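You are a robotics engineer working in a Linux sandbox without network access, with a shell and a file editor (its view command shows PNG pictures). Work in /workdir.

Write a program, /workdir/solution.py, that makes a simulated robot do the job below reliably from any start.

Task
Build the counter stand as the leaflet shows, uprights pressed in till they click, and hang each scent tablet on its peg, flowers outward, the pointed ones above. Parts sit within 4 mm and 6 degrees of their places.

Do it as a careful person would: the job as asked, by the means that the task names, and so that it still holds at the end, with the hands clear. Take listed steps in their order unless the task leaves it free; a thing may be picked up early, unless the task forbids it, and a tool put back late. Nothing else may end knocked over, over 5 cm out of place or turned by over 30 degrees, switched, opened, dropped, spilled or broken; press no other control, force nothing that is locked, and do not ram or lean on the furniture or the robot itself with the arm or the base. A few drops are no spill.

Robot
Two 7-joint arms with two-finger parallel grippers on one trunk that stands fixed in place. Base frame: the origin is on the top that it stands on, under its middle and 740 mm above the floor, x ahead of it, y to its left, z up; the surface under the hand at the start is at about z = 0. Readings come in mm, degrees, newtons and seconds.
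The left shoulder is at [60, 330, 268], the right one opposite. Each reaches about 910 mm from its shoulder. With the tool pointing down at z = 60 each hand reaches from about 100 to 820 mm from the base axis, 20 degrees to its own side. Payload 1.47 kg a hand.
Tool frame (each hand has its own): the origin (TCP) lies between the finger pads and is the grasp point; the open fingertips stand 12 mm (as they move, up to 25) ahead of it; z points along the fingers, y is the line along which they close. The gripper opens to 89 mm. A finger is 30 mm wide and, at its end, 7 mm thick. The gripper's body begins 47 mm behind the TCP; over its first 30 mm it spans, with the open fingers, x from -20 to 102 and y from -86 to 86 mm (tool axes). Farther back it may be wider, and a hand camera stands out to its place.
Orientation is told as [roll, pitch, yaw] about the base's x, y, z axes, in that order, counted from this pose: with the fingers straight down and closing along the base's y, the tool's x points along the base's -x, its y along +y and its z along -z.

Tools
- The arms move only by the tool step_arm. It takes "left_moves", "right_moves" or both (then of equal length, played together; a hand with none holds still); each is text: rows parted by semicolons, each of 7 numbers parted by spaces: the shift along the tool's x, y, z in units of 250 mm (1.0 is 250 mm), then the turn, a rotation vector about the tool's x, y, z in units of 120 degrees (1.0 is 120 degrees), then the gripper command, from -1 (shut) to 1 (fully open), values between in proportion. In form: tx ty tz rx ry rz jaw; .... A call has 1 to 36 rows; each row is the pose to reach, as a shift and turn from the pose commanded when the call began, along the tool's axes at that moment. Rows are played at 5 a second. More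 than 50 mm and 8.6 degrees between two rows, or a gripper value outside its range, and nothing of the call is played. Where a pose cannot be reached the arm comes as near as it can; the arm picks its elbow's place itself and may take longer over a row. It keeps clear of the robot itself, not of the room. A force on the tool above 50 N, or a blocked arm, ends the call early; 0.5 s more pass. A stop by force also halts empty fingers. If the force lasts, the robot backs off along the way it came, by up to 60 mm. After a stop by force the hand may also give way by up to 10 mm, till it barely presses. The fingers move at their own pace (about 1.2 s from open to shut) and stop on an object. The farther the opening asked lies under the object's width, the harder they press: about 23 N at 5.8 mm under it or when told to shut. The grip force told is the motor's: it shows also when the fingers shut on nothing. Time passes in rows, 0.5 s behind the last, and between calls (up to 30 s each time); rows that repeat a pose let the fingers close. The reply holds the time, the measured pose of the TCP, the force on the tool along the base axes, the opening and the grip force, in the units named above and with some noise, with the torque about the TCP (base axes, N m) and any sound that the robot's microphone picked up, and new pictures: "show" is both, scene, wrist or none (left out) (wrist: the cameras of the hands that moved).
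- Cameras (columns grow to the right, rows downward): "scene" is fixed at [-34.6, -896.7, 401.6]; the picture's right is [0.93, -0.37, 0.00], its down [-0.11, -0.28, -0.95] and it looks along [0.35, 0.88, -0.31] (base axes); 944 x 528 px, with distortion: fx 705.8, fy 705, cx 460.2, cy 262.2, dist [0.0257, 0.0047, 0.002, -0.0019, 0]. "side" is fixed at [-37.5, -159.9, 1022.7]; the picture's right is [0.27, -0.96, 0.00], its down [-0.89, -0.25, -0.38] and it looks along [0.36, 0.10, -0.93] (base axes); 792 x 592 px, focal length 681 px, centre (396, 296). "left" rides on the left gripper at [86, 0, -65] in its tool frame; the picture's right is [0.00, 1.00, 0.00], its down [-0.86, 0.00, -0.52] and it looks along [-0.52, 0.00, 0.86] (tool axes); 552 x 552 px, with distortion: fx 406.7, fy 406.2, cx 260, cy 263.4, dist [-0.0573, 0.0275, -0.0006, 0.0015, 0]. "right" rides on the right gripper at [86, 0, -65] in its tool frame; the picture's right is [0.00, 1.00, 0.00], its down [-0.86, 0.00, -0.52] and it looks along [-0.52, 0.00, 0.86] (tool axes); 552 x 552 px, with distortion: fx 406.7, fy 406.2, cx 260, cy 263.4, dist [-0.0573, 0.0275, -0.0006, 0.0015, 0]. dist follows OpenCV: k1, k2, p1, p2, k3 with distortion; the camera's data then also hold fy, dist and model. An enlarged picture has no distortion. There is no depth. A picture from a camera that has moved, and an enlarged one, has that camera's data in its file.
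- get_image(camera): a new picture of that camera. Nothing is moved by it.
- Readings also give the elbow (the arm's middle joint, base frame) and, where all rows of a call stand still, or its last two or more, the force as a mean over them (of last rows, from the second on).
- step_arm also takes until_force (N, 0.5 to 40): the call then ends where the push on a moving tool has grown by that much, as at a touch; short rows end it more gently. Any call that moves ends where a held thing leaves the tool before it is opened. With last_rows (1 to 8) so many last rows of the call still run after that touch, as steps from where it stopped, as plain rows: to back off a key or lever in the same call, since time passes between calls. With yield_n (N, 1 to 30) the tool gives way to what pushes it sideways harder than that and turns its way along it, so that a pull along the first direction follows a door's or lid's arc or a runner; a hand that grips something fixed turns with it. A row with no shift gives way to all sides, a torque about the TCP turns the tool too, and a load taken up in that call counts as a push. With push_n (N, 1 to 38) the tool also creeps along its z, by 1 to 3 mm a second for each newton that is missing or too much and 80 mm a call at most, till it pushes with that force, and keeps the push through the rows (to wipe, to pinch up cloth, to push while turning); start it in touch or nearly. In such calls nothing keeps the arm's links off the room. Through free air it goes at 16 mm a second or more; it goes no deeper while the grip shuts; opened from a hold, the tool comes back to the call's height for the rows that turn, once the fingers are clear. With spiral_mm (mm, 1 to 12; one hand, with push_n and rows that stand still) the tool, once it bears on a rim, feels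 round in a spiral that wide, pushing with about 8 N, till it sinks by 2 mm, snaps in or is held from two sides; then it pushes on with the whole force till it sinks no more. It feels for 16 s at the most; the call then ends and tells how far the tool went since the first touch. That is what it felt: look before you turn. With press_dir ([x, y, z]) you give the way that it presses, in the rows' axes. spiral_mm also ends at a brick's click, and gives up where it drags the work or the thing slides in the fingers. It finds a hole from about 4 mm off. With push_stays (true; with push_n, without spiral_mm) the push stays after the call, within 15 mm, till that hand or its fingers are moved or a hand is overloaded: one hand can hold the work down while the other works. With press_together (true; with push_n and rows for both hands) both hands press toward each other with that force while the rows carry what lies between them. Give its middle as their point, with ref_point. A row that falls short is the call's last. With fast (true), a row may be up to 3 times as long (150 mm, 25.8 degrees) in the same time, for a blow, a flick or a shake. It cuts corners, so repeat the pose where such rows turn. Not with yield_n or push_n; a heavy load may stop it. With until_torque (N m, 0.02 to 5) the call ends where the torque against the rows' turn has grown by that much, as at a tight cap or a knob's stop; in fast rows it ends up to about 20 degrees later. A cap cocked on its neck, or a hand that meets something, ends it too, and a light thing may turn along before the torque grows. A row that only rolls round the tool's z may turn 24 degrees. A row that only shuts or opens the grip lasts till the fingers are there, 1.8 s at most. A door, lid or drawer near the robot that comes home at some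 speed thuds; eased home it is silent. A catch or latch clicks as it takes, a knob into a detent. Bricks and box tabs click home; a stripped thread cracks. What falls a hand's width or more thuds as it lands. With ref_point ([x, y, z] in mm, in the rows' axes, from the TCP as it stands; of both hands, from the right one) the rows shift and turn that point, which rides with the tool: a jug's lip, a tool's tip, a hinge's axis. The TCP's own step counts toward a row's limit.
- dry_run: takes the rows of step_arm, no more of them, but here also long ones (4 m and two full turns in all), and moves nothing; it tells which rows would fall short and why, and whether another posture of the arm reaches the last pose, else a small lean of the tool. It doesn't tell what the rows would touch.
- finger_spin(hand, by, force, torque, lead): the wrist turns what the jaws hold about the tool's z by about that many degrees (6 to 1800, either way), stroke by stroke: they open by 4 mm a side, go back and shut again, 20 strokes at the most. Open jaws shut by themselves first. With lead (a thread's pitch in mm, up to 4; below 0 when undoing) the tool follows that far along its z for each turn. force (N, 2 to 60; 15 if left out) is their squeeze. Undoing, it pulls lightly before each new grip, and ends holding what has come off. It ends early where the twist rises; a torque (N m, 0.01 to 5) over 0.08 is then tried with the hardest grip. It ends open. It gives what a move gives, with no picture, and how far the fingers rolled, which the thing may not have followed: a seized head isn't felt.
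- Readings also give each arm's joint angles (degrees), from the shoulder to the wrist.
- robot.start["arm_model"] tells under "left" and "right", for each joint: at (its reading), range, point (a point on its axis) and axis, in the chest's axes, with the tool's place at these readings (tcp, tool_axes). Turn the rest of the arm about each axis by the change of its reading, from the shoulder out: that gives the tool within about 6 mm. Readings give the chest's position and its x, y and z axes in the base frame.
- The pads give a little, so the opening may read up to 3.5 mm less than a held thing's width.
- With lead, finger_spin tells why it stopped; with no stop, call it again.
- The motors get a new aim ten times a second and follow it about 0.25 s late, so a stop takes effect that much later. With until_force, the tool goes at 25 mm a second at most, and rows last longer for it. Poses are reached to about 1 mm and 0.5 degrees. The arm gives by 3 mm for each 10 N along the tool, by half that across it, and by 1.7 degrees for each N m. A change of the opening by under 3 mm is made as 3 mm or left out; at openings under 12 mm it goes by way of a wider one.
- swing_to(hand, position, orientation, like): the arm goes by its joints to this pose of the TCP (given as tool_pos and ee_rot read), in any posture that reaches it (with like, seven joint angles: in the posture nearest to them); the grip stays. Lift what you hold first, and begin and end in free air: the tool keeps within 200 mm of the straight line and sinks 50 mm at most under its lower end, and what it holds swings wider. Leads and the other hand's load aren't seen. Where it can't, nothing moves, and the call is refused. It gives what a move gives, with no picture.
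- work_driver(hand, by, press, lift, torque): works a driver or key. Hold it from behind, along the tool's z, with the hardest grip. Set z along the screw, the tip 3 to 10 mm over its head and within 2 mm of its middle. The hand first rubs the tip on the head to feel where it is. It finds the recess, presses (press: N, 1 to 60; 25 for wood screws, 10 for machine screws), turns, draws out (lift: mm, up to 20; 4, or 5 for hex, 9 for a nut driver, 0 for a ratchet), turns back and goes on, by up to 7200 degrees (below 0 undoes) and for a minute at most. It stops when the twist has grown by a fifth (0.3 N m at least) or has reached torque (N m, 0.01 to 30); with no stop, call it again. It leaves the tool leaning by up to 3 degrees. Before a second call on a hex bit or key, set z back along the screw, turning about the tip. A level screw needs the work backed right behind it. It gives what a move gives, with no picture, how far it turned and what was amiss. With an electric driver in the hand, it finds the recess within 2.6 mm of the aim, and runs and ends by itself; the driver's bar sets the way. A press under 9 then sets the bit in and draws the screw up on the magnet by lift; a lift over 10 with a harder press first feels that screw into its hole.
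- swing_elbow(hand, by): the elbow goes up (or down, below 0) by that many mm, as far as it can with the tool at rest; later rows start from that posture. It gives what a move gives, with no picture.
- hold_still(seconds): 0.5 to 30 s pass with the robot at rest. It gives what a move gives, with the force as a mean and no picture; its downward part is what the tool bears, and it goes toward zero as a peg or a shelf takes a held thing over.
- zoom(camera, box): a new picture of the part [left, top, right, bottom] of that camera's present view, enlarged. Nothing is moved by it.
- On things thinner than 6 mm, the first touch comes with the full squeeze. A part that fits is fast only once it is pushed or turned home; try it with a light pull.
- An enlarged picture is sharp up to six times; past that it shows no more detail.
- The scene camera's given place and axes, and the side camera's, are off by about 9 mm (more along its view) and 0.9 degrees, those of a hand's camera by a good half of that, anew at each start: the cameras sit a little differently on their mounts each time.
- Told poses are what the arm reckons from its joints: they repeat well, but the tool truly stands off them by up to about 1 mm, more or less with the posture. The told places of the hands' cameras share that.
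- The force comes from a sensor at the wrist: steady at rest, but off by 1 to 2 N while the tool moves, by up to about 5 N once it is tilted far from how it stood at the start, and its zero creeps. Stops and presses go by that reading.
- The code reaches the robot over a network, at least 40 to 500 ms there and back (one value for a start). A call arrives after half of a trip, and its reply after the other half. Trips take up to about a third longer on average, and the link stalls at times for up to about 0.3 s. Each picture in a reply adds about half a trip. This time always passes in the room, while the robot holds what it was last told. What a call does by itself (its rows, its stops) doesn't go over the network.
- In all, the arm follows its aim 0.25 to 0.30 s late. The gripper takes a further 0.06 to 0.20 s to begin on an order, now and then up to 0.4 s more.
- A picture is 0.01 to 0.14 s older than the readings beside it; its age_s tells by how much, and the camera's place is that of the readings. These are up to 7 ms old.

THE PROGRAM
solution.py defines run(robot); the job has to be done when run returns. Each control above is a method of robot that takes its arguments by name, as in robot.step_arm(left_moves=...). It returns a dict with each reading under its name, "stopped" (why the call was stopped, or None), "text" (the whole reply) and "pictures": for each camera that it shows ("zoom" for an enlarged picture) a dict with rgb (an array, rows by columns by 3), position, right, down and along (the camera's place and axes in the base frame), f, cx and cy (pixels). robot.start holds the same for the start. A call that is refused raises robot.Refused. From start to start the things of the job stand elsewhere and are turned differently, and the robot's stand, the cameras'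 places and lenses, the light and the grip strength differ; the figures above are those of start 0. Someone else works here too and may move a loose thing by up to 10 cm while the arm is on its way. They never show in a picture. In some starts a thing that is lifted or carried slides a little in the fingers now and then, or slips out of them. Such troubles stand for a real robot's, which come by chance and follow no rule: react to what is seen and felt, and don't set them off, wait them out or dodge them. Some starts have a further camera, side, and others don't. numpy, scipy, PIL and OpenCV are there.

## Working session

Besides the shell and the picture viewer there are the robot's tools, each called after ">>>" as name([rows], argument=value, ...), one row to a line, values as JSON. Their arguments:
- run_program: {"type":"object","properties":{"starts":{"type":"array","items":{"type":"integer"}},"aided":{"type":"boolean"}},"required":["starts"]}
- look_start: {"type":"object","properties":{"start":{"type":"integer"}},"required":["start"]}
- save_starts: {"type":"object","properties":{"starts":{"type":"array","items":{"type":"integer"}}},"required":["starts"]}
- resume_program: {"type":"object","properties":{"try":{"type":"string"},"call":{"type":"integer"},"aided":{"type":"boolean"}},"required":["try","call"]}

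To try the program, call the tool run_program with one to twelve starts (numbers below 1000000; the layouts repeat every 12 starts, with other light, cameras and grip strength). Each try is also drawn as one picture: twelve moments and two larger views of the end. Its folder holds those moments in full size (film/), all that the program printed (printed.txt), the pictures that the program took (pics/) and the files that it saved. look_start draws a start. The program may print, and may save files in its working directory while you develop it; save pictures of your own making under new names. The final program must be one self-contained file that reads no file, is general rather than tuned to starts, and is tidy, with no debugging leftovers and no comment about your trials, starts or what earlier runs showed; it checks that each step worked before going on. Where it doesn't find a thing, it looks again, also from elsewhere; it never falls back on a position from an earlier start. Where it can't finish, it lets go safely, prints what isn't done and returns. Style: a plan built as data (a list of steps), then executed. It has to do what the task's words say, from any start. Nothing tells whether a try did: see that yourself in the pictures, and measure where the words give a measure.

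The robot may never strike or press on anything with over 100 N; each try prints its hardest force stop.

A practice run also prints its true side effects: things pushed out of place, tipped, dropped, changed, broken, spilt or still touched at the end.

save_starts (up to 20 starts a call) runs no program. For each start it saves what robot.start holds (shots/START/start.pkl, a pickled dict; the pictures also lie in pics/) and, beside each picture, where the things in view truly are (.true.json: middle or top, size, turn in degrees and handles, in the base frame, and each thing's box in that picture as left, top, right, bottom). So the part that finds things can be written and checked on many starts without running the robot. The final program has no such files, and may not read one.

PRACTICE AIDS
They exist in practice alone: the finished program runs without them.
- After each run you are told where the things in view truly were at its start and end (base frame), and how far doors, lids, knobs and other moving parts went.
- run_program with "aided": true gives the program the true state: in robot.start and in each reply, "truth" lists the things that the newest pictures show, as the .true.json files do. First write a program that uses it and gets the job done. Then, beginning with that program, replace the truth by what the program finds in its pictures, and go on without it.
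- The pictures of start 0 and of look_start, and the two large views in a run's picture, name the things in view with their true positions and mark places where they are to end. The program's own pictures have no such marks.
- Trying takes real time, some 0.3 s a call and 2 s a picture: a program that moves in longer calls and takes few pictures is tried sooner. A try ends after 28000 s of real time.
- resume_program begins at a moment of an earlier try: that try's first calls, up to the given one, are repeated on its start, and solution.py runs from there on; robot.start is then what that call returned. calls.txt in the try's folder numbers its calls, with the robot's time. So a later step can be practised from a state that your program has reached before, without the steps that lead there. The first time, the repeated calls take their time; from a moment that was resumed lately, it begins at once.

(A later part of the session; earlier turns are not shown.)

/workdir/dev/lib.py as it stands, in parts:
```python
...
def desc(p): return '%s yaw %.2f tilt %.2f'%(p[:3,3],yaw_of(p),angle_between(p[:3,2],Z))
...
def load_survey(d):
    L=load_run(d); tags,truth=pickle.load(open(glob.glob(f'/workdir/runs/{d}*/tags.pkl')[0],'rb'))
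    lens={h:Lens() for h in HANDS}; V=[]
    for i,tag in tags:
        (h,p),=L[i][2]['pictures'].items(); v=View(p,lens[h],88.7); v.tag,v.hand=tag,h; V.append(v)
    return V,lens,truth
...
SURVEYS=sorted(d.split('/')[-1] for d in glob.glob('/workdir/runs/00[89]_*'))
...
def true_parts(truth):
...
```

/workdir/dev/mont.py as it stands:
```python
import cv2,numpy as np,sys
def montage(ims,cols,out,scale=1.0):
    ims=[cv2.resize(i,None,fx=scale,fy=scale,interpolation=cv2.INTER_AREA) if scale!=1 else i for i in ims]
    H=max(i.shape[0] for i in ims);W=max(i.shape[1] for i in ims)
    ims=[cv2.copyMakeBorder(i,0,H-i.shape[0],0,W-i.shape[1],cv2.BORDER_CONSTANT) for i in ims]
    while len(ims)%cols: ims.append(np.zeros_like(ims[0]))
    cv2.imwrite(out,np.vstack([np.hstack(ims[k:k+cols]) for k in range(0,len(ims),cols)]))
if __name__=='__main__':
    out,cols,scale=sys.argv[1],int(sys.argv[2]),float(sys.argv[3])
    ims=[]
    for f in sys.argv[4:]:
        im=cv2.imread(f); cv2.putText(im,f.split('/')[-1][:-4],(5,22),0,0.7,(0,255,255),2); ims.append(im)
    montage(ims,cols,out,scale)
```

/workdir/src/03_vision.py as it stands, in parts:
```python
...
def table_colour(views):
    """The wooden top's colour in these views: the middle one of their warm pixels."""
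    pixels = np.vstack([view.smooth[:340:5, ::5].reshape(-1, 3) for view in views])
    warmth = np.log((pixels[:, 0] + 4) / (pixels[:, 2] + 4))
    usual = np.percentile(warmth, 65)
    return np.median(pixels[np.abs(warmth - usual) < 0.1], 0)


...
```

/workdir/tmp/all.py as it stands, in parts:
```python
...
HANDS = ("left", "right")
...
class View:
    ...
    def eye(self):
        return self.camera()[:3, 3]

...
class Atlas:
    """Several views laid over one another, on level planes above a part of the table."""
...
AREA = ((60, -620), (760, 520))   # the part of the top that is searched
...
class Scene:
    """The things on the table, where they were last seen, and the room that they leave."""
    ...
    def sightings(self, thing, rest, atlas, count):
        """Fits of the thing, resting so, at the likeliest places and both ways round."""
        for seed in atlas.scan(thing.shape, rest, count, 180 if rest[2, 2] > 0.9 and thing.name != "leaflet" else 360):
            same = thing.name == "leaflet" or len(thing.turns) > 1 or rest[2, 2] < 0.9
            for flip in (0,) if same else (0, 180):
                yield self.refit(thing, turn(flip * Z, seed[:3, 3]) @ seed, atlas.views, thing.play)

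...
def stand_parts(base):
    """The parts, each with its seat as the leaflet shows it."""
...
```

```bash
cd /workdir; cat src/05_arm.py
```

```text
# ---------------------------------------------------------------- the arms

SHOULDER, UPPER_ARM, ELBOW, WRIST, FLANGE = 1, 2, 3, 5, 6   # joints whose points are used
SWIVELS = (0, -18, 18, -36, 36, -54, 54)
LIMIT_MARGIN = np.array([6, 8, 8, 5, 8, 12, 5])
HAND_BALLS = HAND_BODY.balls(26) + (0, 0, 0, 2.0)


class Arm:
    """One arm: its kinematics, what it last read, and what it was last told."""

    def __init__(self, name, start):
        model, axes = start["arm_model"][name], start["chest axes"]
        chest = frame(start["chest position"], axes[0], axes[2])
        self.name, self.lens = name, Lens()
        self.rest = np.array(model["at"], float)
        self.low, self.high = np.array(model["range"], float).T
        self.points = carry(chest, model["point"])
        self.axes = unit(model["axis"]) @ chest[:3, :3].T
        self.rest_tool = chest @ frame(model["tcp"], model["tool_axes"][0], model["tool_axes"][2])
        self.cross = np.cross(np.eye(3), self.axes[:, None])
        self.shoulder = self.points[SHOULDER]
        foot = self.shoulder * (1, 1, 0)
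        self.column = Solids.join([Solids.rod(foot, foot + 190 * Z, 50),
                                   Solids.box(foot - (85, 58, 0), foot + (60, 58, 14)),
                                   Solids.rod(self.shoulder - 40 * Z, self.shoulder, 72)])
        self.read(start)
        self.aim, self.opening = self.tool, FULL_OPENING
        self.held = self.grip = self.pinch = None   # the part in the fingers, its pose there, its width
        self.way_out = []                           # the poses that lead back into free air
        self.parked = None

    def read(self, reply):
        def reading(key):
            return np.array(reply[f"{self.name}_{key}"], float)
        self.tool = tool_pose(reading("tool_pos"), reading("ee_rot"))
        self.joints, self.force = reading("joint angles"), reading("contact_force")
        self.width = float(reading("grip_width"))

    def chain(self, joints):
        """For rows of joint angles: the tool's poses, and the joints' points and axes."""
        a = np.radians(np.atleast_2d(joints) - self.rest)[..., None, None]
        turns = np.eye(3) + np.sin(a) * self.cross + (1 - np.cos(a)) * (self.cross @ self.cross)
        links = np.tile(np.eye(4), (len(a), 7, 1, 1))
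        links[..., :3, :3] = turns
        links[..., :3, 3] = self.points - (turns @ self.points[..., None])[..., 0]
        for k in range(1, 7):
            links[:, k] = links[:, k - 1] @ links[:, k]
        points = (links[..., :3, :3] @ self.points[..., None])[..., 0] + links[..., :3, 3]
        axes = (links[..., :3, :3] @ self.axes[..., None])[..., 0]
        return links[:, 6] @ self.rest_tool, points, axes

    def solve(self, joints, pose, swivels=None, rounds=8):
        """Least joint steps to the pose, as the arm takes them, and which rows get there."""
        for _ in range(rounds):
            tools, points, axes = self.chain(joints)
            turns = Rotation.from_matrix(pose[:3, :3] @ tools[:, :3, :3].transpose(0, 2, 1))
            error = np.hstack([(pose[:3, 3] - tools[:, :3, 3]) / 500, turns.as_rotvec()])
            reached = np.abs(error).max(1) < 5e-4
            slopes = np.dstack([np.cross(axes, tools[:, None, :3, 3] - points) / 500, axes])
            if swivels is not None:
                reach = unit(points[:, WRIST] - self.shoulder)
                level = unit(np.cross(Z, reach))
                a = np.radians(swivels)[:, None]
                across = np.cos(a) * level + np.sin(a) * np.cross(reach, level)
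                elbow = np.cross(axes, points[:, ELBOW, None] - points) * (np.arange(7) < 3)[:, None]
                slopes = np.dstack([slopes, np.einsum("njk,nk->nj", elbow, across) / 500])
                error = np.c_[error, np.einsum("nk,nk->n", self.shoulder - points[:, ELBOW], across) / 500]
            elif reached.all():
                break
            normal = slopes.transpose(0, 2, 1) @ slopes + 1e-4 * np.eye(error.shape[1])
            step = np.degrees(slopes @ np.linalg.solve(normal, error[..., None]))[..., 0]
            joints = joints + step / np.maximum(np.abs(step).max(1, keepdims=True) / 25, 1)
        return joints, reached

    def postures(self, pose):
        """Elbow-up postures for the pose, with the elbow swung aside and the wrist either way."""
        offset = pose[:3, 3] - self.shoulder
        if norm(offset - 245 * pose[:3, 2]) > 715:
            return np.zeros((0, 7))
        radius, seeds = norm(offset[:2]), []
        for wrist in ((0, 70), (180, -50)):
            rolled = np.array([(np.degrees(np.arctan2(offset[1], offset[0])) * self.axes[0, 2],
                                np.interp(radius, (250, 700), (-40, 40)), 0,
                                np.interp(radius, (250, 700), (150, 60)), *wrist, roll)
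                               for roll in range(-180, 180, 30)])
            best = (self.chain(rolled)[0][:, :3, :3] * pose[:3, :3]).sum((1, 2)).argmax()
            seeds += [rolled[best]] * len(SWIVELS)
        joints, _ = self.solve(np.array(seeds), pose, SWIVELS * 2, 11)
        joints, reached = self.solve(joints, pose)
        joints[:, ::2] = (joints[:, ::2] + 180) % 360 - 180
        return joints[reached & (self.leeway(joints) > 0)]

    def leeway(self, joints):
        """Degrees to spare before a joint nears its limit, or the arm its full stretch."""
        spare = (np.minimum(joints - self.low, self.high - joints) - LIMIT_MARGIN).min(-1)
        return np.minimum(spare, joints[..., 3] - 20)

    def follow(self, joints, poses):
        """The joint paths through the poses, from those of the postures that can follow them."""
        paths = joints[:, None]
        for pose in poses:
            if len(paths):
                joints, reached = self.solve(paths[:, -1], pose)
                good = reached & (self.leeway(joints) > 0) & (np.abs(joints - paths[:, -1]).max(1) < 20)
                paths = np.concatenate([paths, joints[:, None]], 1)[good]
        return list(paths[:, 1:])

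    def links(self, joints):
        """The tool's poses, and the arm's links as rods: two ends and a radius each."""
        tools, p, axes = self.chain(joints)
        forearm = p[:, WRIST] + axes[:, 4] * ((p[:, ELBOW] - p[:, WRIST]) * axes[:, 4]).sum(1)[:, None]
        return tools, [(p[:, SHOULDER], p[:, UPPER_ARM], 62), (p[:, ELBOW], forearm, 74),
                       (forearm, p[:, WRIST], 58),
                       (p[:, WRIST] - 25 * axes[:, 5], p[:, WRIST] + 25 * axes[:, 5], 54)]

    def hand(self, opening, load=None):
        """Balls, in the tool's axes, that fill the hand and a load given as (shape, grip)."""
        balls = [HAND_BALLS, finger_balls(round(opening))]
        return np.vstack(balls + ([carry_balls(load[1], load[0].balls)] if load else []))

    @property
    def load(self):
        return (self.held.shape, self.grip) if self.held else None

    def holds(self):
        return self.held is not None and abs(self.width - self.pinch) < 3.5

    def solids(self, joints):
        """The room that the other arm has to leave to this one."""
        tools, rods = self.links(joints)
        hand = Solids.join([HAND_BODY, finger_solids(self.width)]).at(tools[0])
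        links = [Solids.rod(a[0], b[0], radius) for a, b, radius in rods]
        return Solids.join([self.column, Solids.join([hand, *links]).grown(25)])

    def gaps(self, path, room, hand=None):
        """The clearance at each posture of a path: of the links, and of the hand's balls if given."""
        tools, rods = self.links(path)
        balls = np.concatenate([np.dstack([a[:, None] + np.linspace(0, 1, 7)[:, None] * (b - a)[:, None],
                                           np.full((len(a), 7), radius)]) for a, b, radius in rods], 1)
        for k, tool in enumerate(tools):
            gap = room.gap(balls[k])
            if hand is not None:
                at = carry_balls(tool, hand)
                upper = Solids.rod(rods[0][0][k], rods[0][1][k], 55)
                gap = min(gap, room.gap(at), Solids.join([self.column, upper]).gap(at))
            yield gap


@functools.cache
def finger_balls(opening):
    return finger_solids(opening).balls()


def between(start, end, step=20.0, angle=6.0):
    """Poses at even steps along the straight way from start to end, without the start."""
    shift, rotvec = end[:3, 3] - start[:3, 3], rotvec_of(end @ inv(start))
    count = int(max(np.ceil(norm(shift) / step), np.ceil(norm(rotvec) / angle), 1))
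    return [move_by(*shift * t) @ turn(rotvec * t, start[:3, 3]) @ start
            for t in np.arange(1, count + 1) / count]


def through(poses, step=20.0, angle=6.0):
    return [poses[0]] + [p for a, b in zip(poses, poses[1:]) for p in between(a, b, step, angle)]


def hand_gap(hand, poses, room):
    """The least clearance of the hand's balls along the poses."""
    least = np.inf
    for pose in through(poses, 7.0, 3.0)[::-1]:
        least = min(least, room.gap(carry_balls(pose, hand)))
        if least < 0:
            break
    return least


def line_up(arm, poses, room):
    """The best joint path for straight moves through the poses, or None."""
    way = through(poses[::-1])
    paths = arm.follow(arm.postures(way[0]), way)

    def cost(path):
        return (0.04 * np.abs(path[-1] - arm.joints).max() + 0.1 * np.abs(path[0, [2, 4]]).mean()
                - min(arm.leeway(path).min(), 20))
    for path in sorted(paths, key=cost):
        if all(gap > 6 for gap in arm.gaps(path, room)):
            return path[::-1]
    return None


def swing_is_clear(arm, start, end, room, hand, wanted):
    """Whether the even joint move between two postures keeps the wanted clearance."""
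    count = int(np.abs((end - start) * (1, 1, 0.8, 0.8, 0.5, 0.5, 0.3)).sum() / 3) + 3
    path = np.linspace(start, end, count)
    tools = arm.chain(path)[0]
    order = np.argsort(np.arange(count) * 0.618 % 1)
    return all(gap >= wanted(tools[k]) for k, gap in zip(order, arm.gaps(path[order], room, hand)))


def route(arm, goal, room, hand, clearance=22.0):
    """Postures to swing through to the goal, by the shortest clear way that is found, or None."""
    ends = np.array([arm.joints, goal])
    tools = arm.chain(ends)[0]
    at_ends = list(arm.gaps(ends, room, hand))

    def wanted(tool):
        return min(clearance, *(gap - 2 + 0.12 * norm(tool[:3, 3] - end[:3, 3])
                                for gap, end in zip(at_ends, tools)))
    if swing_is_clear(arm, *ends, room, hand, wanted):
        return [goal]
    nodes, random = list(ends), np.random.default_rng(0)
    for joints, tool, lift in itertools.chain(*(zip(ends, tools, [k] * 2) for k in (50, 110, 190, 280))):
        nodes += [path[-1] for path in arm.follow(joints[None], between(tool, shifted(tool, lift * Z), 40))]
    for _ in range(60):
        a, b = (nodes[k] for k in random.integers(len(nodes), size=2))
        node = a + (b - a) * random.random() + random.normal(size=7) * (14, 12, 6, 12, 6, 10, 25)
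        if arm.leeway(node) > 0 and next(arm.gaps(node, room, hand)) >= clearance:
            nodes.append(node)
    nodes = np.array(nodes)
    cost = np.linalg.norm((nodes[:, None] - nodes) * (1, 1, 1, 1, 0.6, 0.6, 0.4), axis=-1) + 25
    cost[0, 1] = cost[1, 0] = 0
    clear = set()
    for _ in range(250):
        before = dijkstra(cost, indices=0, return_predecessors=True)[1]
        if before[1] < 0:
            break
        stops = [1]
        while stops[0]:
            stops.insert(0, before[stops[0]])
        for leg in (leg for leg in zip(stops, stops[1:]) if leg not in clear):
            if not swing_is_clear(arm, *nodes[list(leg)], room, hand, wanted):
                cost[leg] = cost[leg[::-1]] = 0
                break
            clear.add(leg)
        else:
            return list(nodes[stops[1:]])
    return None


def short_legs(arm, start, end):
    """Splits a joint move till the tool stays near the straight line of each piece."""
    places = arm.chain(np.linspace(start, end, 9))[0][:, :3, 3]
    bulge = np.linalg.norm(places - np.linspace(places[0], places[-1], 9), axis=1).max()
    if bulge < 90 and places[:, 2].min() > places[[0, -1], 2].min() - 25:
        return [end]
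    middle = (start + end) / 2
    return short_legs(arm, start, middle) + short_legs(arm, middle, end)


class Setback(Exception):
    """Something didn't go as planned; the step is taken up again from what is then seen."""


class Rig:
    """The robot's controls, in terms of poses."""

    def __init__(self, robot):
        self.robot = robot
        self.arms = [Arm(name, robot.start) for name in HANDS]
        self.heard = ""

    def other(self, arm):
        return next(other for other in self.arms if other is not arm)

    def note(self, reply):
        for arm in self.arms:
            arm.read(reply)
        return reply

    def play(self, arm, poses, **options):
        """One call of step_arm through these poses."""
        rows = []
        for pose in poses:
            change = inv(arm.aim) @ pose
            values = [*change[:3, 3] / 250, *rotvec_of(change) / 120, 2 * arm.opening / FULL_OPENING - 1]
            rows.append(" ".join(f"{value:.5f}" for value in values))
        try:
            reply = self.note(self.robot.step_arm(**{arm.name + "_moves": ";".join(rows)}, **options))
        except self.robot.Refused as refusal:
            raise Setback(f"a move was refused: {refusal}") from refusal
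        self.heard += str(reply.get("heard") or "")
        way = through([arm.aim, *poses], 0.5)
        arm.aim = poses[-1]
        if reply["stopped"] or "push_n" in options:
            arm.aim = min(way, key=lambda pose: norm(pose[:3, 3] - arm.tool[:3, 3]))
        if "push_n" in options or norm(arm.aim[:3, 3] - arm.tool[:3, 3]) > 4:
            arm.aim = shifted(arm.aim, arm.tool[:3, 3] - arm.aim[:3, 3])
        return reply

    def glide(self, arm, *poses, step=25.0, **options):
        """Straight moves through the poses; tells whether the tool got to the last one."""
        way = through([arm.aim, *poses], step, 6.0)[1:]
        for first in range(0, len(way), 36):
            if self.play(arm, way[first:first + 36], **options)["stopped"]:
                return False
        return True

    def ease(self, arm, *poses, step=6.0, force=8.0):
        """Straight moves on which nothing is to be touched."""
        if not self.glide(arm, *poses, step=step, until_force=force):
            raise Setback("the hand met something on its way")

    def set_fingers(self, arm, opening):
        arm.opening = min(opening, FULL_OPENING)
        self.play(arm, [arm.aim] * 2)

    def look(self, arm):
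        picture = self.play(arm, [arm.aim], show="wrist")["pictures"][arm.name]
        return View(picture, arm.lens, arm.width)

    def swing(self, arm, joints, pose):
        try:
            reply = self.note(self.robot.swing_to(
                hand=arm.name, position=pose[:3, 3].tolist(), orientation=tool_angles(pose).tolist(),
                like=joints.tolist()))
        except self.robot.Refused as refusal:
            raise Setback(f"a swing was refused: {refusal}") from refusal
        arm.aim = arm.tool if reply["stopped"] else pose
        if reply["stopped"]:
            raise Setback(f"a swing was stopped: {reply['stopped']}")

    def travel(self, arm, joints, pose, room):
        """Takes the arm through free air to a posture, with the tool at the pose."""
        stops = route(arm, joints, room, arm.hand(arm.width, arm.load))
        if stops is None:
            raise Setback("no clear way was found for the arm")
        legs = [leg for a, b in zip([arm.joints] + stops, stops) for leg in short_legs(arm, a, b)]
        for leg in legs[:-1]:
            self.swing(arm, leg, arm.chain(leg)[0][0])
        self.swing(arm, joints, pose)
```

```bash
cd /workdir; cat src/06_parts.py src/07_scene.py
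```

```text
# ---------------------------------------------------------------- the parts and how they are handled

@dataclass(eq=False)
class Grasp:
    """The tool's pose in a part's axes, the part's width there, and how open the fingers come."""
    tool: np.ndarray
    width: float
    opening: float
    cost: float


def grasps_at(point, closing, approach, width, opening, cost):
    """The two grasps with the TCP at a point, with the camera on one side or on the other."""
    return [Grasp(frame(point, side * np.cross(closing, approach), approach), width, opening, cost)
            for side in (1, -1)]


def slanted(direction, about, angle):
    return carry(turn(angle * np.asarray(about, float)), direction)


class Thing:
    """Something on the table: its shape, and its pose when that is known."""
    holder = Solids()                 # what it stands in when it is as supplied
    supplied = np.eye(4)              # how it then stands
    fallen = ()                       # the other ways in which it can come to rest
    turns = (np.eye(4),)              # the turns that leave it looking the same
    play = (6, 6, 0.7, 0.2, 0.2, 2)   # how far it may be from where it was last seen

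    def __init__(self, name, shape):
        self.name, self.shape = name, shape
        self.pose, self.stand = None, Solids()

    @property
    def centre(self):
        return carry(self.pose, self.shape.centre)

    def quality(self, found):
        """How sure it is that a fit shows this thing, the right way round."""
        return found.score * ramp(found.tint, 0.1, 0.45)


class Part(Thing):
    """A part of the stand, with its seat in the axes of the thing that carries it."""
    lift = 20.0                       # how far it has to rise to be out of its holder
    way_in = ()                       # offsets from the seat: free air, the entry, the end
    release = 6.0                     # how much wider the fingers go to let it go
    tolerance = (3.0, 4.0)            # how near its seat it has to be seen: mm and degrees

    def __init__(self, name, shape, support, seat):
        super().__init__(name, shape)
        self.support, self.seat, self.placed = support, seat, False

    def miss(self, pose, goal):
        """How far a pose is from a goal, in mm and degrees."""
        angle = min(norm(rotvec_of(inv(goal @ spin) @ pose)) for spin in self.turns)
        return norm(carry(pose, self.shape.centre) - carry(goal, self.shape.centre)), angle

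    @staticmethod
    def above(arm, goal):
        """How far the held part's foot is above where it is to end."""
        return (inv(goal) @ arm.tool @ arm.grip)[2, 3]


class Upright(Part):
    holder = Solids.box((-30, -30, -8), (30, 30, FOOT_TENON - 0.5))
    supplied = move_by(0, 0, 8)
    fallen = (move_by(0, 0, 8) @ turn(90 * Y),)
    turns = tuple(turn(angle * Z) for angle in range(0, 360, 5))
    play = (5, 5, 0.7, 1, 1, 0)
    lift = 30.0
    way_in = (55 * Z, (FOOT_TENON + 5) * Z, 0 * Z)
    release = 14.0

    def __init__(self, name, length, support, seat):
        super().__init__(name, upright_shape(length), support, seat)
        self.grasps = grasps_at((0, 0, length - 43), X, -Z, 16, 34, 0)[:1]

    def insert(self, rig, arm, goal, tool_for):
        """Lowers the tenon into its socket and presses on till it clicks."""
        rig.glide(arm, tool_for(-4 * Z), step=2.0, until_force=6)
        if self.above(arm, goal) > FOOT_TENON - 4:
            rig.play(arm, [arm.aim] * 3, push_n=10, spiral_mm=4, press_dir=(-arm.aim[2, :3]).tolist())
        if self.above(arm, goal) > 5:
            raise Setback("the tenon didn't go into its socket")
        for force in (26, 36):
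            if not rig.heard:
                rig.glide(arm, shifted(arm.aim, -force * 0.6 * Z), step=1.0, until_force=force)
        rig.glide(arm, shifted(arm.aim, (arm.tool[2, 3] - arm.aim[2, 3] + 0.5) * Z))
        if not rig.heard:
            raise Setback("the upright didn't click")


class Rail(Part):
    play = (6, 6, 0.7, 0.2, 0.2, 1.5)
    lift = 15.0
    way_in = (55 * Z, (TOP_TENON + 5) * Z, 0 * Z)
    release = 16.0
    fallen = (move_by(0, 11, 9) @ turn(90 * X) @ turn(180 * Z), move_by(0, 0, RAIL_HEIGHT) @ turn(180 * Y))

    def __init__(self, name, slotted, support, seat):
        super().__init__(name, rail_shape(slotted), support, seat)
        self.grasps = [grasp for tilt in (0, -15, 15) for grasp in grasps_at(
            (0, 0, 29 + abs(tilt) / 6), Y, slanted(-Z, Y, tilt), RAIL_WIDTH, 40, abs(tilt) / 5)]

    def insert(self, rig, arm, goal, tool_for):
        """Lowers the rail over both tenons, giving way sideways, till it lies on the shoulders."""
        rig.glide(arm, tool_for(-3 * Z), step=2.0, until_force=10, yield_n=2)
        if self.above(arm, goal) > TOP_TENON - 4.5:
            raise Setback("the rail didn't go over the tenons")


class Tablet(Part):
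    holder = Solids.box((-36, -28, -6), (36, 28, 9.5))
    supplied = move_by(0, 0, 6)
    fallen = (np.eye(4), move_by(0, -31, 5) @ turn(-90 * X), move_by(0, 31, 5) @ turn(90 * X))
    play = (5, 5, 0.7, 1.5, 0.5, 5)
    way_in = (np.array([0, -52, HANG_DROP]), np.array([0, -27, HANG_DROP]), HANG_DROP * Z)
    release = 5.5

    def __init__(self, name, pointed, colour, support, peg):
        seat = move_by(PEG_XS[peg], -HANG_AHEAD, PEG_Z - HANG_DROP - EYELET_Z)
        super().__init__(name, tablet_shape(pointed, colour), support, seat)
        self.grasps = []
        for tilt in (15, 12, 18, 22, 6, 0, -12, -24):
            approach = slanted(-Z, X, tilt)
            pad = np.array([0, -5.5 if tilt > 0 else 0, 32])
            self.grasps += grasps_at(pad - 12 * approach, X, approach, TABLET_WIDTH, 53, abs(tilt - 15) / 6)

    def flowers(self, found):
        """How much more pattern the pictures show on the front than on the back."""
        spots = np.array([(x, 0, z) for x in range(-14, 15, 2) for z in range(14, 39, 2)], float)
        evidence, weight = 0.0, 1.0
        for edges, _, _ in found.matches:
            view = edges.view
            facing = unit(carry(inv(found.pose), view.eye) - self.shape.centre)[1]
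            pixels = view.project(carry(found.pose, spots + 5 * np.sign(facing) * Y))[None]
            seen = (view.inside(pixels) * view.sample(view.unmasked(), pixels))[0] > 0.9
            if seen.sum() > 40:
                busy = view.sample(view.gradient()[1], pixels)[0, seen].mean() * edges.scale * abs(facing)
                worth = ramp(abs(facing) * edges.scale, 0.3, 1.0) * edges.share * 4
                evidence -= worth * np.sign(facing) * np.clip(busy / FLOWER_PATTERN - 1, -1, 1)
                weight += worth
        return evidence / weight

    def quality(self, found):
        return super().quality(found) * (1 + 0.3 * self.flowers(found))

    def insert(self, rig, arm, goal, tool_for):
        """Slides the eyelet over the peg and lowers it on to it."""
        if not rig.glide(arm, tool_for(self.way_in[-1]), step=2.0, until_force=3.5):
            if (inv(goal) @ arm.tool @ arm.grip)[1, 3] < -3:
                raise Setback("the eyelet didn't go over the peg")
        rig.glide(arm, tool_for(0.7 * Z), step=0.8, until_force=2)


FLOWER_PATTERN = 0.02


class Sign(Part):
    holder = Solids.box((-72, -19, -6), (72, 19, 9.5))
    supplied = move_by(0, 0, 6)
    fallen = (move_by(0, -25, 3) @ turn(-90 * X),)
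    turns = (np.eye(4), turn(180 * Z))
    play = (6, 6, 0.7, 1.5, 0.2, 3)
    way_in = (45 * Z, (SLOT_DEPTH + 5) * Z, 0 * Z)
    release = 20.0

    def __init__(self, name, support):
        super().__init__(name, sign_shape(), support, move_by(0, 0, RAIL_HEIGHT - SLOT_DEPTH))
        self.grasps = [grasp for tilt in (0, 15, -15) for grasp in grasps_at(
            (0, 0, 46), Y, slanted(-Z, Y, tilt), 6, 30, abs(tilt) / 5)[:1]]

    def insert(self, rig, arm, goal, tool_for):
        """Lowers the sign into the slot, feeling for it if it lands on the rim."""
        rig.glide(arm, tool_for(-3 * Z), step=1.5, until_force=6, yield_n=2)
        if self.above(arm, goal) > SLOT_DEPTH / 2:
            rig.play(arm, [arm.aim] * 3, push_n=8, spiral_mm=3, press_dir=(-arm.aim[2, :3]).tolist())
        if self.above(arm, goal) > SLOT_DEPTH / 2:
            raise Setback("the sign didn't go into the slot")


# ---------------------------------------------------------------- what is known about the table

AREA = ((60, -620), (760, 520))   # the part of the top that is searched
TOP = Solids.box((-400, -1500, -200), (1500, 1500, 0))
MAST = Solids.join([Solids.box((-150, -50, 0), (68, 50, 112), 15), Solids.box((-200, -45, 0), (20, 45, 1200))])
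NEIGHBOURS = Solids.join([Solids.box((130, 530, 0), (900, 1500, 90)), Solids.box((500, 530, 0), (900, 1500, 280))])
UNSEEN = Solids.join([Solids.box((170, -900, 0), (900, 900, 215)), Solids.box((480, -900, 0), (900, 900, 280))])


class Scene:
    """The things on the table, where they were last seen, and the room that they leave."""

    def __init__(self):
        self.base, self.leaflet = Thing("base", base_shape()), Thing("leaflet", leaflet_shape())
        self.parts, self.wall = [], 700.0

    @property
    def things(self):
        return [self.base, self.leaflet, *self.parts]

    def solids(self, *without, holders=True):
        known = [thing.shape.solids.at(thing.pose) for thing in self.things
                 if thing.pose is not None and thing not in without]
        return Solids.join(known + [thing.stand for thing in self.things if holders])

    def room(self, *without, holders=True):
        wall = Solids.box((self.wall, -1500, 0), (self.wall + 300, 1500, 2000))
        behind = Solids() if self.leaflet.pose is None else Solids.box(
            (-210, 150, 0), (210, 300, 265)).at(self.leaflet.pose)
        return Solids.join([self.solids(*without, holders=holders), behind, wall, MAST, NEIGHBOURS])

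    def put(self, thing, pose):
        """Notes a thing's pose; what sits on it goes along, and so does the holder it stands in."""
        if thing.pose is not None:
            for part in self.parts:
                if part.placed and part.support is thing:
                    self.put(part, pose @ inv(thing.pose) @ part.pose)
        thing.pose = pose
        if abs(pose[2, 3] - thing.supplied[2, 3]) < 3 and pose[2, 2] > 0.95:
            thing.stand = thing.holder.at(placed(*pose[:3, 3], yaw_of(pose)))

    def hiding(self, thing, pose):
        """The solids that may hide a thing at this pose."""
        in_holder = abs(pose[2, 3] - thing.supplied[2, 3]) < 3 and pose[2, 2] > 0.95
        return Solids.join([self.solids(thing, holders=False), thing.holder.at(pose) if in_holder else Solids()])

    def refit(self, thing, pose, views, spread):
        others = self.hiding(thing, pose)
        return fit(thing.shape, pose, best_views(thing.shape, pose, views, others, 3), spread, others)

    def sightings(self, thing, rest, atlas, count):
        """Fits of the thing, resting so, at the likeliest places and both ways round."""
        for seed in atlas.scan(thing.shape, rest, count, 180 if rest[2, 2] > 0.9 and thing.name != "leaflet" else 360):
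            same = thing.name == "leaflet" or len(thing.turns) > 1 or rest[2, 2] < 0.9
            for flip in (0,) if same else (0, 180):
                yield self.refit(thing, turn(flip * Z, seed[:3, 3]) @ seed, atlas.views, thing.play)

    def find(self, things, views, area=AREA):
        """Searches the views for these things; returns those that it didn't find."""
        atlas = Atlas(views, *area)
        for thing in things:
            thing.pose = None
        for as_supplied in (True, False):
            missing = [thing for thing in things if thing.pose is None]
            kinds = {thing.shape: thing for thing in missing}.values()
            found = [(thing.quality(sighting), thing.shape, sighting.pose) for thing in kinds
                     for rest in ([thing.supplied] if as_supplied else thing.fallen)
                     for sighting in self.sightings(thing, rest, atlas, 5 if isinstance(thing, Upright) else 3)]
            for quality, shape, pose in sorted(found, key=lambda entry: -entry[0]):
                thing = next((thing for thing in missing if thing.shape is shape and thing.pose is None), None)
                free = self.solids(holders=False).gap(carry_balls(pose, shape.balls)) > -2.5
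                if thing and free and quality > 0.5:
                    self.put(thing, pose)
        for thing in (thing for thing in things if thing.pose is not None):
            again = self.refit(thing, thing.pose, views, np.minimum(thing.play, 1.5))
            if again.score > 0.5:
                self.put(thing, again.pose)
        return [thing for thing in things if thing.pose is None]


def stand_parts(base):
    """The parts, each with its seat as the leaflet shows it."""
    def upright(row, side):
        length = RAIL_Z[row] + TOP_TENON - BASE_TOP + FOOT_TENON
        seat = move_by(SOCKET_X * (1 if side == "right" else -1), ROW_Y[row], BASE_TOP - FOOT_TENON)
        return Upright(f"{side} {'tall' if row == 'upper' else 'short'} upright", length, base, seat)
    parts = [upright(row, side) for row in ("upper", "lower") for side in ("left", "right")]
    lower = Rail("plain rail", False, base, move_by(0, ROW_Y["lower"], RAIL_Z["lower"]))
    upper = Rail("slotted rail", True, base, move_by(0, ROW_Y["upper"], RAIL_Z["upper"]))
    parts += [lower, upper]
    parts += [Tablet(f"{colour} arched tablet", False, colour, lower, peg)
              for peg, colour in enumerate(("pink", "yellow", "blue", "green"))]
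    parts += [Tablet(f"{colour} pointed tablet", True, colour, upper, peg)
              for peg, colour in enumerate(("purple", "green", "pink", "yellow"))]
    return parts + [Sign("header sign", upper)]
```

```bash
cd /workdir; cat dev/lib.py dev/hooks.py dev/survey0.py dev/t12.py; ls runs runs/* | head -80; ls shots | head -40
```

```text
"""dev: loads the sources as one module"""
import glob,pickle,json,sys,time,os
exec(compile(''.join(open(f).read() for f in sorted(glob.glob('/workdir/src/*.py'))),'/workdir/tmp/all.py','exec'))
open('/workdir/tmp/all.py','w').write(''.join(open(f).read() for f in sorted(glob.glob('/workdir/src/*.py'))))
sys.path.insert(0,'/workdir/dev')
from mont import montage
np.set_printoptions(suppress=True,precision=2,linewidth=200)
def view_of(pic,lens,width=88.7):
    told=frame(pic['position'],pic['right'],pic['along'])
    return View(pic,lens,width)
def load_view(path,lens,width=88.7):
    pic=json.load(open(path+'.json')); pic['rgb']=cv2.imread(path+'.png')[...,::-1]
    return view_of(pic,lens,width)
def overlay(view,fits,scale=2,crop=False):
    im=cv2.resize(view.rgb.astype(np.uint8)[...,::-1],None,fx=scale,fy=scale,interpolation=cv2.INTER_CUBIC); P=[]
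    for f in fits:
        for e,off,clear in f.matches:
            if e.view is not view: continue
            for p,o,c in zip(e.pixels,off,clear):
                q=((p+.5)*scale-.5); P.append(q)
                cv2.circle(im,tuple((q*8).astype(int)),8,(0,255,0) if abs(o)<.8 and c>.5 else (0,255,255) if abs(o)<1.6 and c>.5 else (0,0,255),-1,cv2.LINE_AA,3)
    if crop and P:
        lo=np.maximum(np.min(P,0)-25,0).astype(int); hi=(np.max(P,0)+25).astype(int); im=im[lo[1]:hi[1],lo[0]:hi[0]]
    return im
def desc(p): return '%s yaw %.2f tilt %.2f'%(p[:3,3],yaw_of(p),angle_between(p[:3,2],Z))
def load_run(d):
    L=pickle.load(open(glob.glob(f'/workdir/runs/{d}*/log.pkl')[0],'rb'))
    for n,kw,r in L:
        if isinstance(r,dict):
            for p in r['pictures'].values(): p['rgb']=cv2.imdecode(p['rgb'],1)
    return L
def load_survey(d):
    L=load_run(d); tags,truth=pickle.load(open(glob.glob(f'/workdir/runs/{d}*/tags.pkl')[0],'rb'))
    lens={h:Lens() for h in HANDS}; V=[]
    for i,tag in tags:
        (h,p),=L[i][2]['pictures'].items(); v=View(p,lens[h],88.7); v.tag,v.hand=tag,h; V.append(v)
    return V,lens,truth
def bgr(v): return v.rgb.astype(np.uint8)[...,::-1].copy()
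SURVEYS=sorted(d.split('/')[-1] for d in glob.glob('/workdir/runs/00[89]_*'))
def truth_things(truth):
    """name -> list of poses (foot frames)"""
    out={}
    for t in truth:
        n=t['name']; p=placed(*t['centre'][:2],t['foot_top_z'][0],t['yaw'])
        if 'rail' in n: p=p@move_by(0,13,0)
        if not any(norm(p[:3,3]-q[:3,3])<5 for q in out.get(n,[])): out.setdefault(n,[]).append(p)
    return out
RACK=[('yellow',0),('purple',1),('pink',1),('green',0),('yellow',1),('pink',0),('blue',0),('green',1)]
def true_parts(truth):
    T=truth_things(truth); out=[]
    tabs=T['arched scent tablet']+T['pointed scent tablet']; R=inv(tabs[0])
    tabs.sort(key=lambda p:(round((R@p)[1,3]/53),(R@p)[0,3]))
    out+=[(f'{c} {"pointed" if k else "arched"}',tablet_shape(k,c),p) for (c,k),p in zip(RACK,tabs)]
    out+=[('base',base_shape(),T['marble stand base'][0]),('sign',sign_shape(),T['header sign'][0]),('plain',rail_shape(False),T['plain peg rail'][0]),('slotted',rail_shape(True),T['slotted peg rail'][0])]
    out+=[(n,upright_shape(l),p) for n,l in(('short',114),('tall',198)) for p in T[n+' upright']]
    return out


# ---- development only: logs every call
import pickle as _pickle, time as _time, traceback as _tb
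np.set_printoptions(suppress=True, precision=1, linewidth=220)
class _Spy:
    def __init__(s, robot):
        s._r = robot; s.start = robot.start; s.Refused = robot.Refused; s.log = []; s.last = robot.start
        s.log.append(('start', {}, s._slim(robot.start)))
    def _slim(s, r):
        r = dict(r); r['pictures'] = {k: dict(p, rgb=cv2.imencode('.png', np.asarray(p['rgb'], np.uint8))[1]) for k, p in r.get('pictures', {}).items() if k not in ('scene', 'side')}
        return r
    def __getattr__(s, name):
        def call(**kw):
            try: r = getattr(s._r, name)(**kw)
            except s.Refused as e:
                s.log.append((name, kw, str(e))); print('   REFUSED', len(s.log) - 1, name, str(e)[:300]); raise
            s.log.append((name, kw, s._slim(r))); s.last = {**s.last, **r}
            if name == 'swing_to':
                d = np.array(r[kw['hand'] + '_joint angles']) - kw['like']
                if np.abs(d).max() > 15: print('   swing off', len(s.log) - 1, np.array(kw['like']), d)
            return r
        return call
_run = run
def run(robot):
    global SPY
    SPY = _Spy(robot); t = _time.process_time()
    try: _run(SPY)
    except Exception: print(_tb.format_exc())
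    print('calls', len(SPY.log) - 1, 'robot time', SPY.last['time_s'], 'cpu', round(_time.process_time() - t))
    _pickle.dump(SPY.log, open('log.pkl', 'wb'))

ROOM0 = Solids.join([Solids.box((170,-900,-50),(900,900,215)), Solids.box((450,-900,0),(900,900,320)), Solids.box((640,-1200,0),(900,1200,1500)),
   Solids.box((-150,-55,0),(85,55,125)), Solids.box((-150,-45,0),(30,45,1200))])
def aimed(target, distance, yaw, pitch, ray=(0, -0.1)):
    tool = turn(yaw * Z) @ tool_pose((0, 0, 0), (0, pitch, 0))
    return shifted(tool, target - carry(tool @ CAMERA_MOUNT, distance * unit((*ray, 1))))
def go(rig, arm, poses, room):
    room = Solids.join([room, rig.other(arm).solids()]); best = []
    for k,pose in enumerate(poses):
        hand = arm.hand(arm.width)
        for q in arm.postures(pose):
            if next(arm.gaps(q, room, hand)) > 15:
                best.append((np.abs((q - arm.joints)*(1,1,1,1,1,1,.5)).sum() + 15*k - 3*min(arm.leeway(q), 15), k, q))
    if not best: print('no view', arm.name, poses[0][:3,3]); return False
    _, k, q = min(best, key=lambda b: b[0])
    try: rig.travel(arm, q, poses[k], room)
    except Setback as e: print(e); return False
    return True
def park(rig, arm, room):
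    s = np.sign(arm.shoulder[1])
    go(rig, arm, [tool_pose(arm.shoulder*(1,1,0) + (130, s*330, 400), (0, 0, y)) for y in (0,-40*s, 140*s)], room)
def run(robot):
    rig = Rig(robot); tags=[]
    truth = {t['name']:t for t in robot.start.get('truth',[])}
    for arm in rig.arms:
        p = arm.aim[:3,3]; rig.glide(arm, shifted(arm.aim, (min(0, 370-p[0]), 0, 390-p[2])), step=45)
    L,R = rig.arms
    park(rig, R, ROOM0)
    def pic(arm,tag):
        rig.picture(arm); tags.append((len(SPY.log)-1,tag))
        for t in SPY.last.get('truth',[]): truth[t['name']]=t; alltruth[tuple(t['centre'])]=t
    alltruth={}
    for arm in (L,R):
        s = np.sign(arm.shoulder[1])
        for x,y,pitch in ((280,370,25),(510,340,3),(480,40,0),(210,50,28)):
            if go(rig, arm, [aimed((x,y*s,0), d, yaw, pitch) for d in (540,600) for yaw in (0,-20,20)], ROOM0): pic(arm,'survey')
        b = truth['marble stand base']; B = placed(*b['centre'][:2],0,b['yaw'])
        solids=[Solids.box(-np.array(t['size'])/2-10,np.array(t['size'])/2+10).at(placed(*t['centre'],t['yaw'])) for t in alltruth.values()]
        room = Solids.join(solids+[Solids.box((170,-900,-50),(900,900,20)), Solids.box((450,-900,0),(900,900,320)), Solids(ROOM0.poses[2:],ROOM0.halves[2:],ROOM0.radii[2:])])
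        for x,d,yaw,pitch in ((0,380,-40,-5),(0,380,-90,25),(-100,230,-70,0),(100,230,70,0),(0,380,90,25),(0,380,40,-5)):
            tgt = carry(B,(x,0,24))
            if go(rig, arm, [aimed(tgt, d*k, yaw+dy, pitch+dp) for k in (1,1.2,1.5) for dy in (0,-20,20) for dp in (0,-12)], room): pic(arm,'calib')
        def mean(word): return np.mean([t['centre'] for t in alltruth.values() if word in t['name']],0)
        for word,d,yaw,pitch in ((('upright',380,0,0),('upright',380,-70,0),('sign',250,0,0),('plain',330,90,10)) if arm is L else (('tablet',300,0,5),('tablet',300,60,5),('tablet',330,-70,5))):
            if go(rig, arm, [aimed(mean(word), d*k, yaw+dy, pitch+dp) for k in (1,1.2,1.5) for dy in (0,-20,20) for dp in (0,-12,12)], room): pic(arm,word)
        if arm is L: park(rig, L, room)
    _pickle.dump((tags,list(alltruth.values())),open('tags.pkl','wb'))
from lib import *
for d in [SURVEYS[int(a)] for a in sys.argv[1:]]:
    V,lens,truth=load_survey(d); P=true_parts(truth); t=time.time()
    S=Scene(); S.parts=stand_parts(S.base)
    for h in HANDS: lens[h].table=table_colour([v for v in V if v.hand==h and v.tag=='survey'])
    S.find([S.base],[v for v in V if v.hand=='left' and v.tag=='survey'])
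    for h in HANDS:
        p=calibrate(lens[h],S.base.shape,S.base.pose,[v for v in V if v.hand==h and v.tag=='calib'],Solids()); S.base.pose=p
        g=[q for n,_,q in P if n=='base'][0]; print(d,h,lens[h].error,p[:3,3]-g[:3,3],round(yaw_of(p)-yaw_of(g),2))
    vs=[v for v in V if v.tag in('survey','calib','tablet')]
    miss=S.find([S.leaflet,*S.parts],vs); print('  missing',[m.name for m in miss],round(time.time()-t),'leaflet',desc(S.leaflet.pose))
    s=''
    for p in S.parts:
        if p.pose is None: continue
        n,sh,q=min(P,key=lambda e:norm(e[2][:2,3]-p.pose[:2,3])); f=S.refit(p,p.pose,vs,(.5,.5,.5,.1,.1,.5)); e=p.miss(p.pose,q)
        ok=all(w in p.name for w in n.split())
        s+=' %s%s %.1f/%.0f s%.2f t%.2f'%('' if ok else 'WRONG ',n.replace(' pointed','P').replace(' arched','A'),*e,f.score,f.tint)+(' f%.1f'%p.flowers(f) if 'tablet' in p.name else '')+';'
    print(' ',s)
runs:
002_start0
003_start0
004_start0
005_start0
007_start1
007_start2
008_start15
009_start12
009_start13
009_start14
009_start16
009_start17
009_start18
009_start19
009_start20
009_start21
009_start22
009_start23

runs/002_start0:
calls.txt
film
film.png
pics
printed.txt
solution.py

runs/003_start0:
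calls.txt
film
film.png
log.pkl
pics
printed.txt
solution.py

runs/004_start0:
calls.txt
film
film.png
log.pkl
pics
printed.txt
solution.py

runs/005_start0:
calls.txt
film
film.png
pics
printed.txt
solution.py

runs/007_start1:
calls.txt
film
film.png
pics
printed.txt
solution.py

runs/007_start2:
calls.txt
film
film.png
pics
printed.txt
solution.py

runs/008_start15:
calls.txt
film
film.png
log.pkl
pics
printed.txt
solution.py
tags.pkl

0
1
10
11
12
13
14
15
16
17
18
19
2
20
21
22
23
24
25
26
27
28
29
3
30
31
4
5
6
7
8
9
```

View /workdir/start0/pics/000_scene.png

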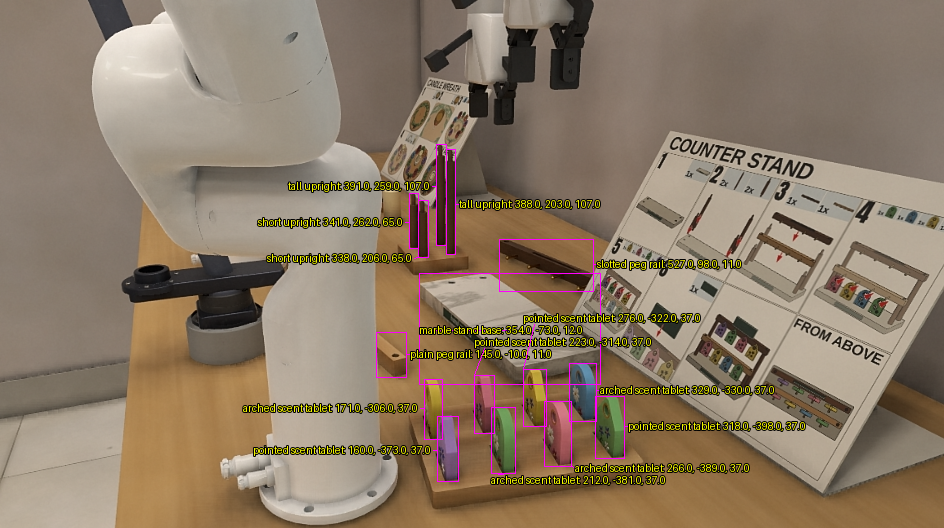

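View /workdir/start0/pics/000_side.png

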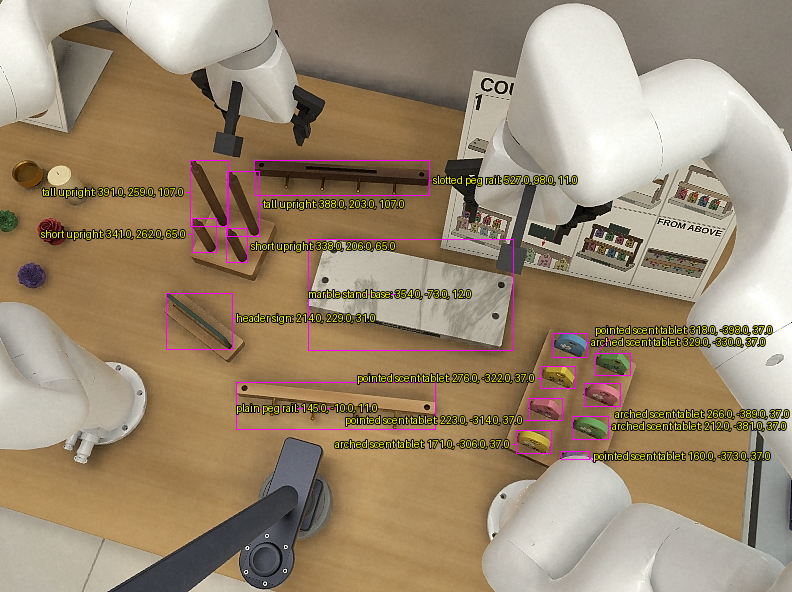

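```bash
cd /workdir; cat > dev/t13.py <<'EOF'
from lib import *
for d in SURVEYS:
    V,lens,truth=load_survey(d); P=true_parts(truth); t=time.time()
    S=Scene(); S.parts=stand_parts(S.base)
    for h in HANDS: lens[h].table=table_colour([v for v in V if v.hand==h and v.tag=='survey'])
    vs=[v for v in V if v.hand=='left' and v.tag=='survey']
    g=[q for n,_,q in P if n=='base'][0]
    A=Atlas(vs,*AREA)
    print(d,len(vs),[sum(v.hand==h and v.tag=='calib' for v in V) for h in HANDS],desc(g))
    for f in S.sightings(S.base,np.eye(4),A,2): print('    ',desc(f.pose),'s%.2f t%.2f'%(f.score,f.tint))
EOF
python3 dev/t13.py
```

```text
008_start15 4 [6, 6] [414. -17.   0.] yaw -96.00 tilt 0.00
     [413.34 -19.14  -1.25] yaw 83.75 tilt 0.04 s0.71 t1.00
     [413.66 -19.25  -1.47] yaw -96.12 tilt 0.07 s0.95 t1.00
     [ 565.99 -260.59    0.11] yaw 92.89 tilt 0.02 s0.16 t0.93
     [ 566.   -260.67    0.11] yaw -87.06 tilt 0.02 s0.19 t0.93
009_start12 4 [6, 6] [354. -73.   0.] yaw -87.00 tilt 0.00
     [344.5  -77.26  -0.63] yaw 92.67 tilt 0.19 s0.44 t0.96
     [344.51 -77.19  -0.8 ] yaw -87.36 tilt 0.13 s0.52 t0.96
     [ 505.03 -241.2     0.31] yaw 91.91 tilt 0.06 s0.47 t0.75
     [ 505.12 -241.26    0.31] yaw -87.93 tilt 0.06 s0.42 t0.75
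009_start13 4 [6, 6] [271.  79.   0.] yaw -113.00 tilt 0.00
     [264.89  82.12   0.67] yaw 67.10 tilt 0.06 s0.65 t0.99
     [264.88  82.14   0.62] yaw -112.91 tilt 0.07 s0.75 t0.99
     [551.22 -99.27   0.28] yaw 91.11 tilt 0.12 s0.20 t0.87
     [551.18 -99.29   0.38] yaw -88.89 tilt 0.10 s0.23 t0.87
009_start14 4 [6, 5] [360. -24.   0.] yaw -86.00 tilt 0.00
     [351.5  -30.91   0.5 ] yaw 93.84 tilt 0.38 s0.52 t0.99
     [351.41 -30.9    0.63] yaw -86.14 tilt 0.45 s0.59 t0.99
     [ 672.85 -194.42    0.23] yaw 148.83 tilt 0.01 s0.38 t0.89
     [ 674.82 -195.39    0.25] yaw -30.23 tilt 0.04 s0.41 t0.88
009_start16 4 [6, 6] [387. -31.   0.] yaw -100.00 tilt 0.00
     [374.63 -35.42  -0.38] yaw 79.31 tilt 0.18 s0.43 t0.88
     [374.62 -35.32  -0.56] yaw -100.56 tilt 0.12 s0.48 t0.90
     [ 637.77 -202.61    0.03] yaw 158.92 tilt 0.01 s0.29 t0.79
     [ 638.43 -202.85    0.  ] yaw -21.11 tilt 0.01 s0.33 t0.78
009_start17 4 [6, 6] [367.  -5.   0.] yaw -84.00 tilt 0.00
     [362.97  -9.07  -1.84] yaw 96.04 tilt 0.20 s0.55 t0.83
     [362.99  -9.08  -1.94] yaw -83.98 tilt 0.21 s0.66 t0.83
     [ 645.58 -160.79    0.16] yaw 161.33 tilt 0.02 s0.34 t0.84
     [ 644.25 -160.35    0.1 ] yaw -18.63 tilt 0.04 s0.37 t0.85
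009_start18 4 [5, 6] [ 324. -136.    0.] yaw -83.00 tilt 0.00
     [ 328.29 -132.94   -0.14] yaw 97.26 tilt 0.04 s0.32 t0.98
     [ 328.28 -132.93   -0.19] yaw -82.72 tilt 0.01 s0.40 t0.98
     [ 694.5  -159.23   -0.03] yaw -0.37 tilt 0.03 s0.25 t0.76
     [ 694.36 -159.18   -0.07] yaw 179.73 tilt 0.03 s0.25 t0.76
009_start19 4 [5, 6] [371. -18.   0.] yaw -86.00 tilt 0.00
     [372.02 -14.61   2.43] yaw 93.79 tilt 0.46 s0.76 t1.00
     [371.97 -14.61   2.59] yaw -86.22 tilt 0.46 s0.97 t1.00
     [ 472.84 -107.28   -0.1 ] yaw -177.11 tilt 0.02 s0.37 t0.58
     [ 472.71 -106.82    0.18] yaw 2.65 tilt 0.02 s0.38 t0.58
009_start20 4 [6, 6] [360.  74.   0.] yaw -94.00 tilt 0.00
     [362.04  70.83  -0.24] yaw 85.97 tilt 0.19 s0.78 t1.00
     [362.02  70.86  -0.33] yaw -94.02 tilt 0.23 s0.99 t1.00
     [605.96 -95.43   0.08] yaw 86.15 tilt 0.07 s0.31 t0.77
     [606.08 -95.18  -0.01] yaw -93.87 tilt 0.07 s0.35 t0.77
009_start21 4 [6, 6] [383. -17.   0.] yaw -93.00 tilt 0.00
     [376.16 -17.61   0.75] yaw 87.42 tilt 0.25 s0.45 t1.00
     [376.03 -17.6    0.86] yaw -92.53 tilt 0.30 s0.53 t1.00
     [ 464.01 -122.24   -0.19] yaw 177.35 tilt 0.10 s0.34 t0.48
     [ 468.35 -123.56    0.04] yaw -3.32 tilt 0.01 s0.25 t0.49
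009_start22 4 [6, 6] [369.  73.   0.] yaw -90.00 tilt 0.00
     [374.46  80.28  -0.46] yaw 89.90 tilt 0.14 s0.50 t0.56
     [374.48  79.99  -0.45] yaw -90.08 tilt 0.15 s0.52 t0.56
     [604.18 -25.95   0.08] yaw 94.22 tilt 0.02 s0.47 t0.83
     [604.02 -28.11  -0.05] yaw -86.37 tilt 0.06 s0.42 t0.84
009_start23 4 [6, 6] [363.  89.   0.] yaw -89.00 tilt 0.00
     [360.46  89.78  -0.97] yaw 90.89 tilt 0.05 s0.66 t0.98
     [360.53  89.84  -1.23] yaw -89.11 tilt 0.10 s0.82 t0.98
     [624.7   59.54  -0.  ] yaw 179.04 tilt 0.10 s0.38 t0.74
     [624.8   59.56  -0.1 ] yaw -0.96 tilt 0.10 s0.40 t0.75
```

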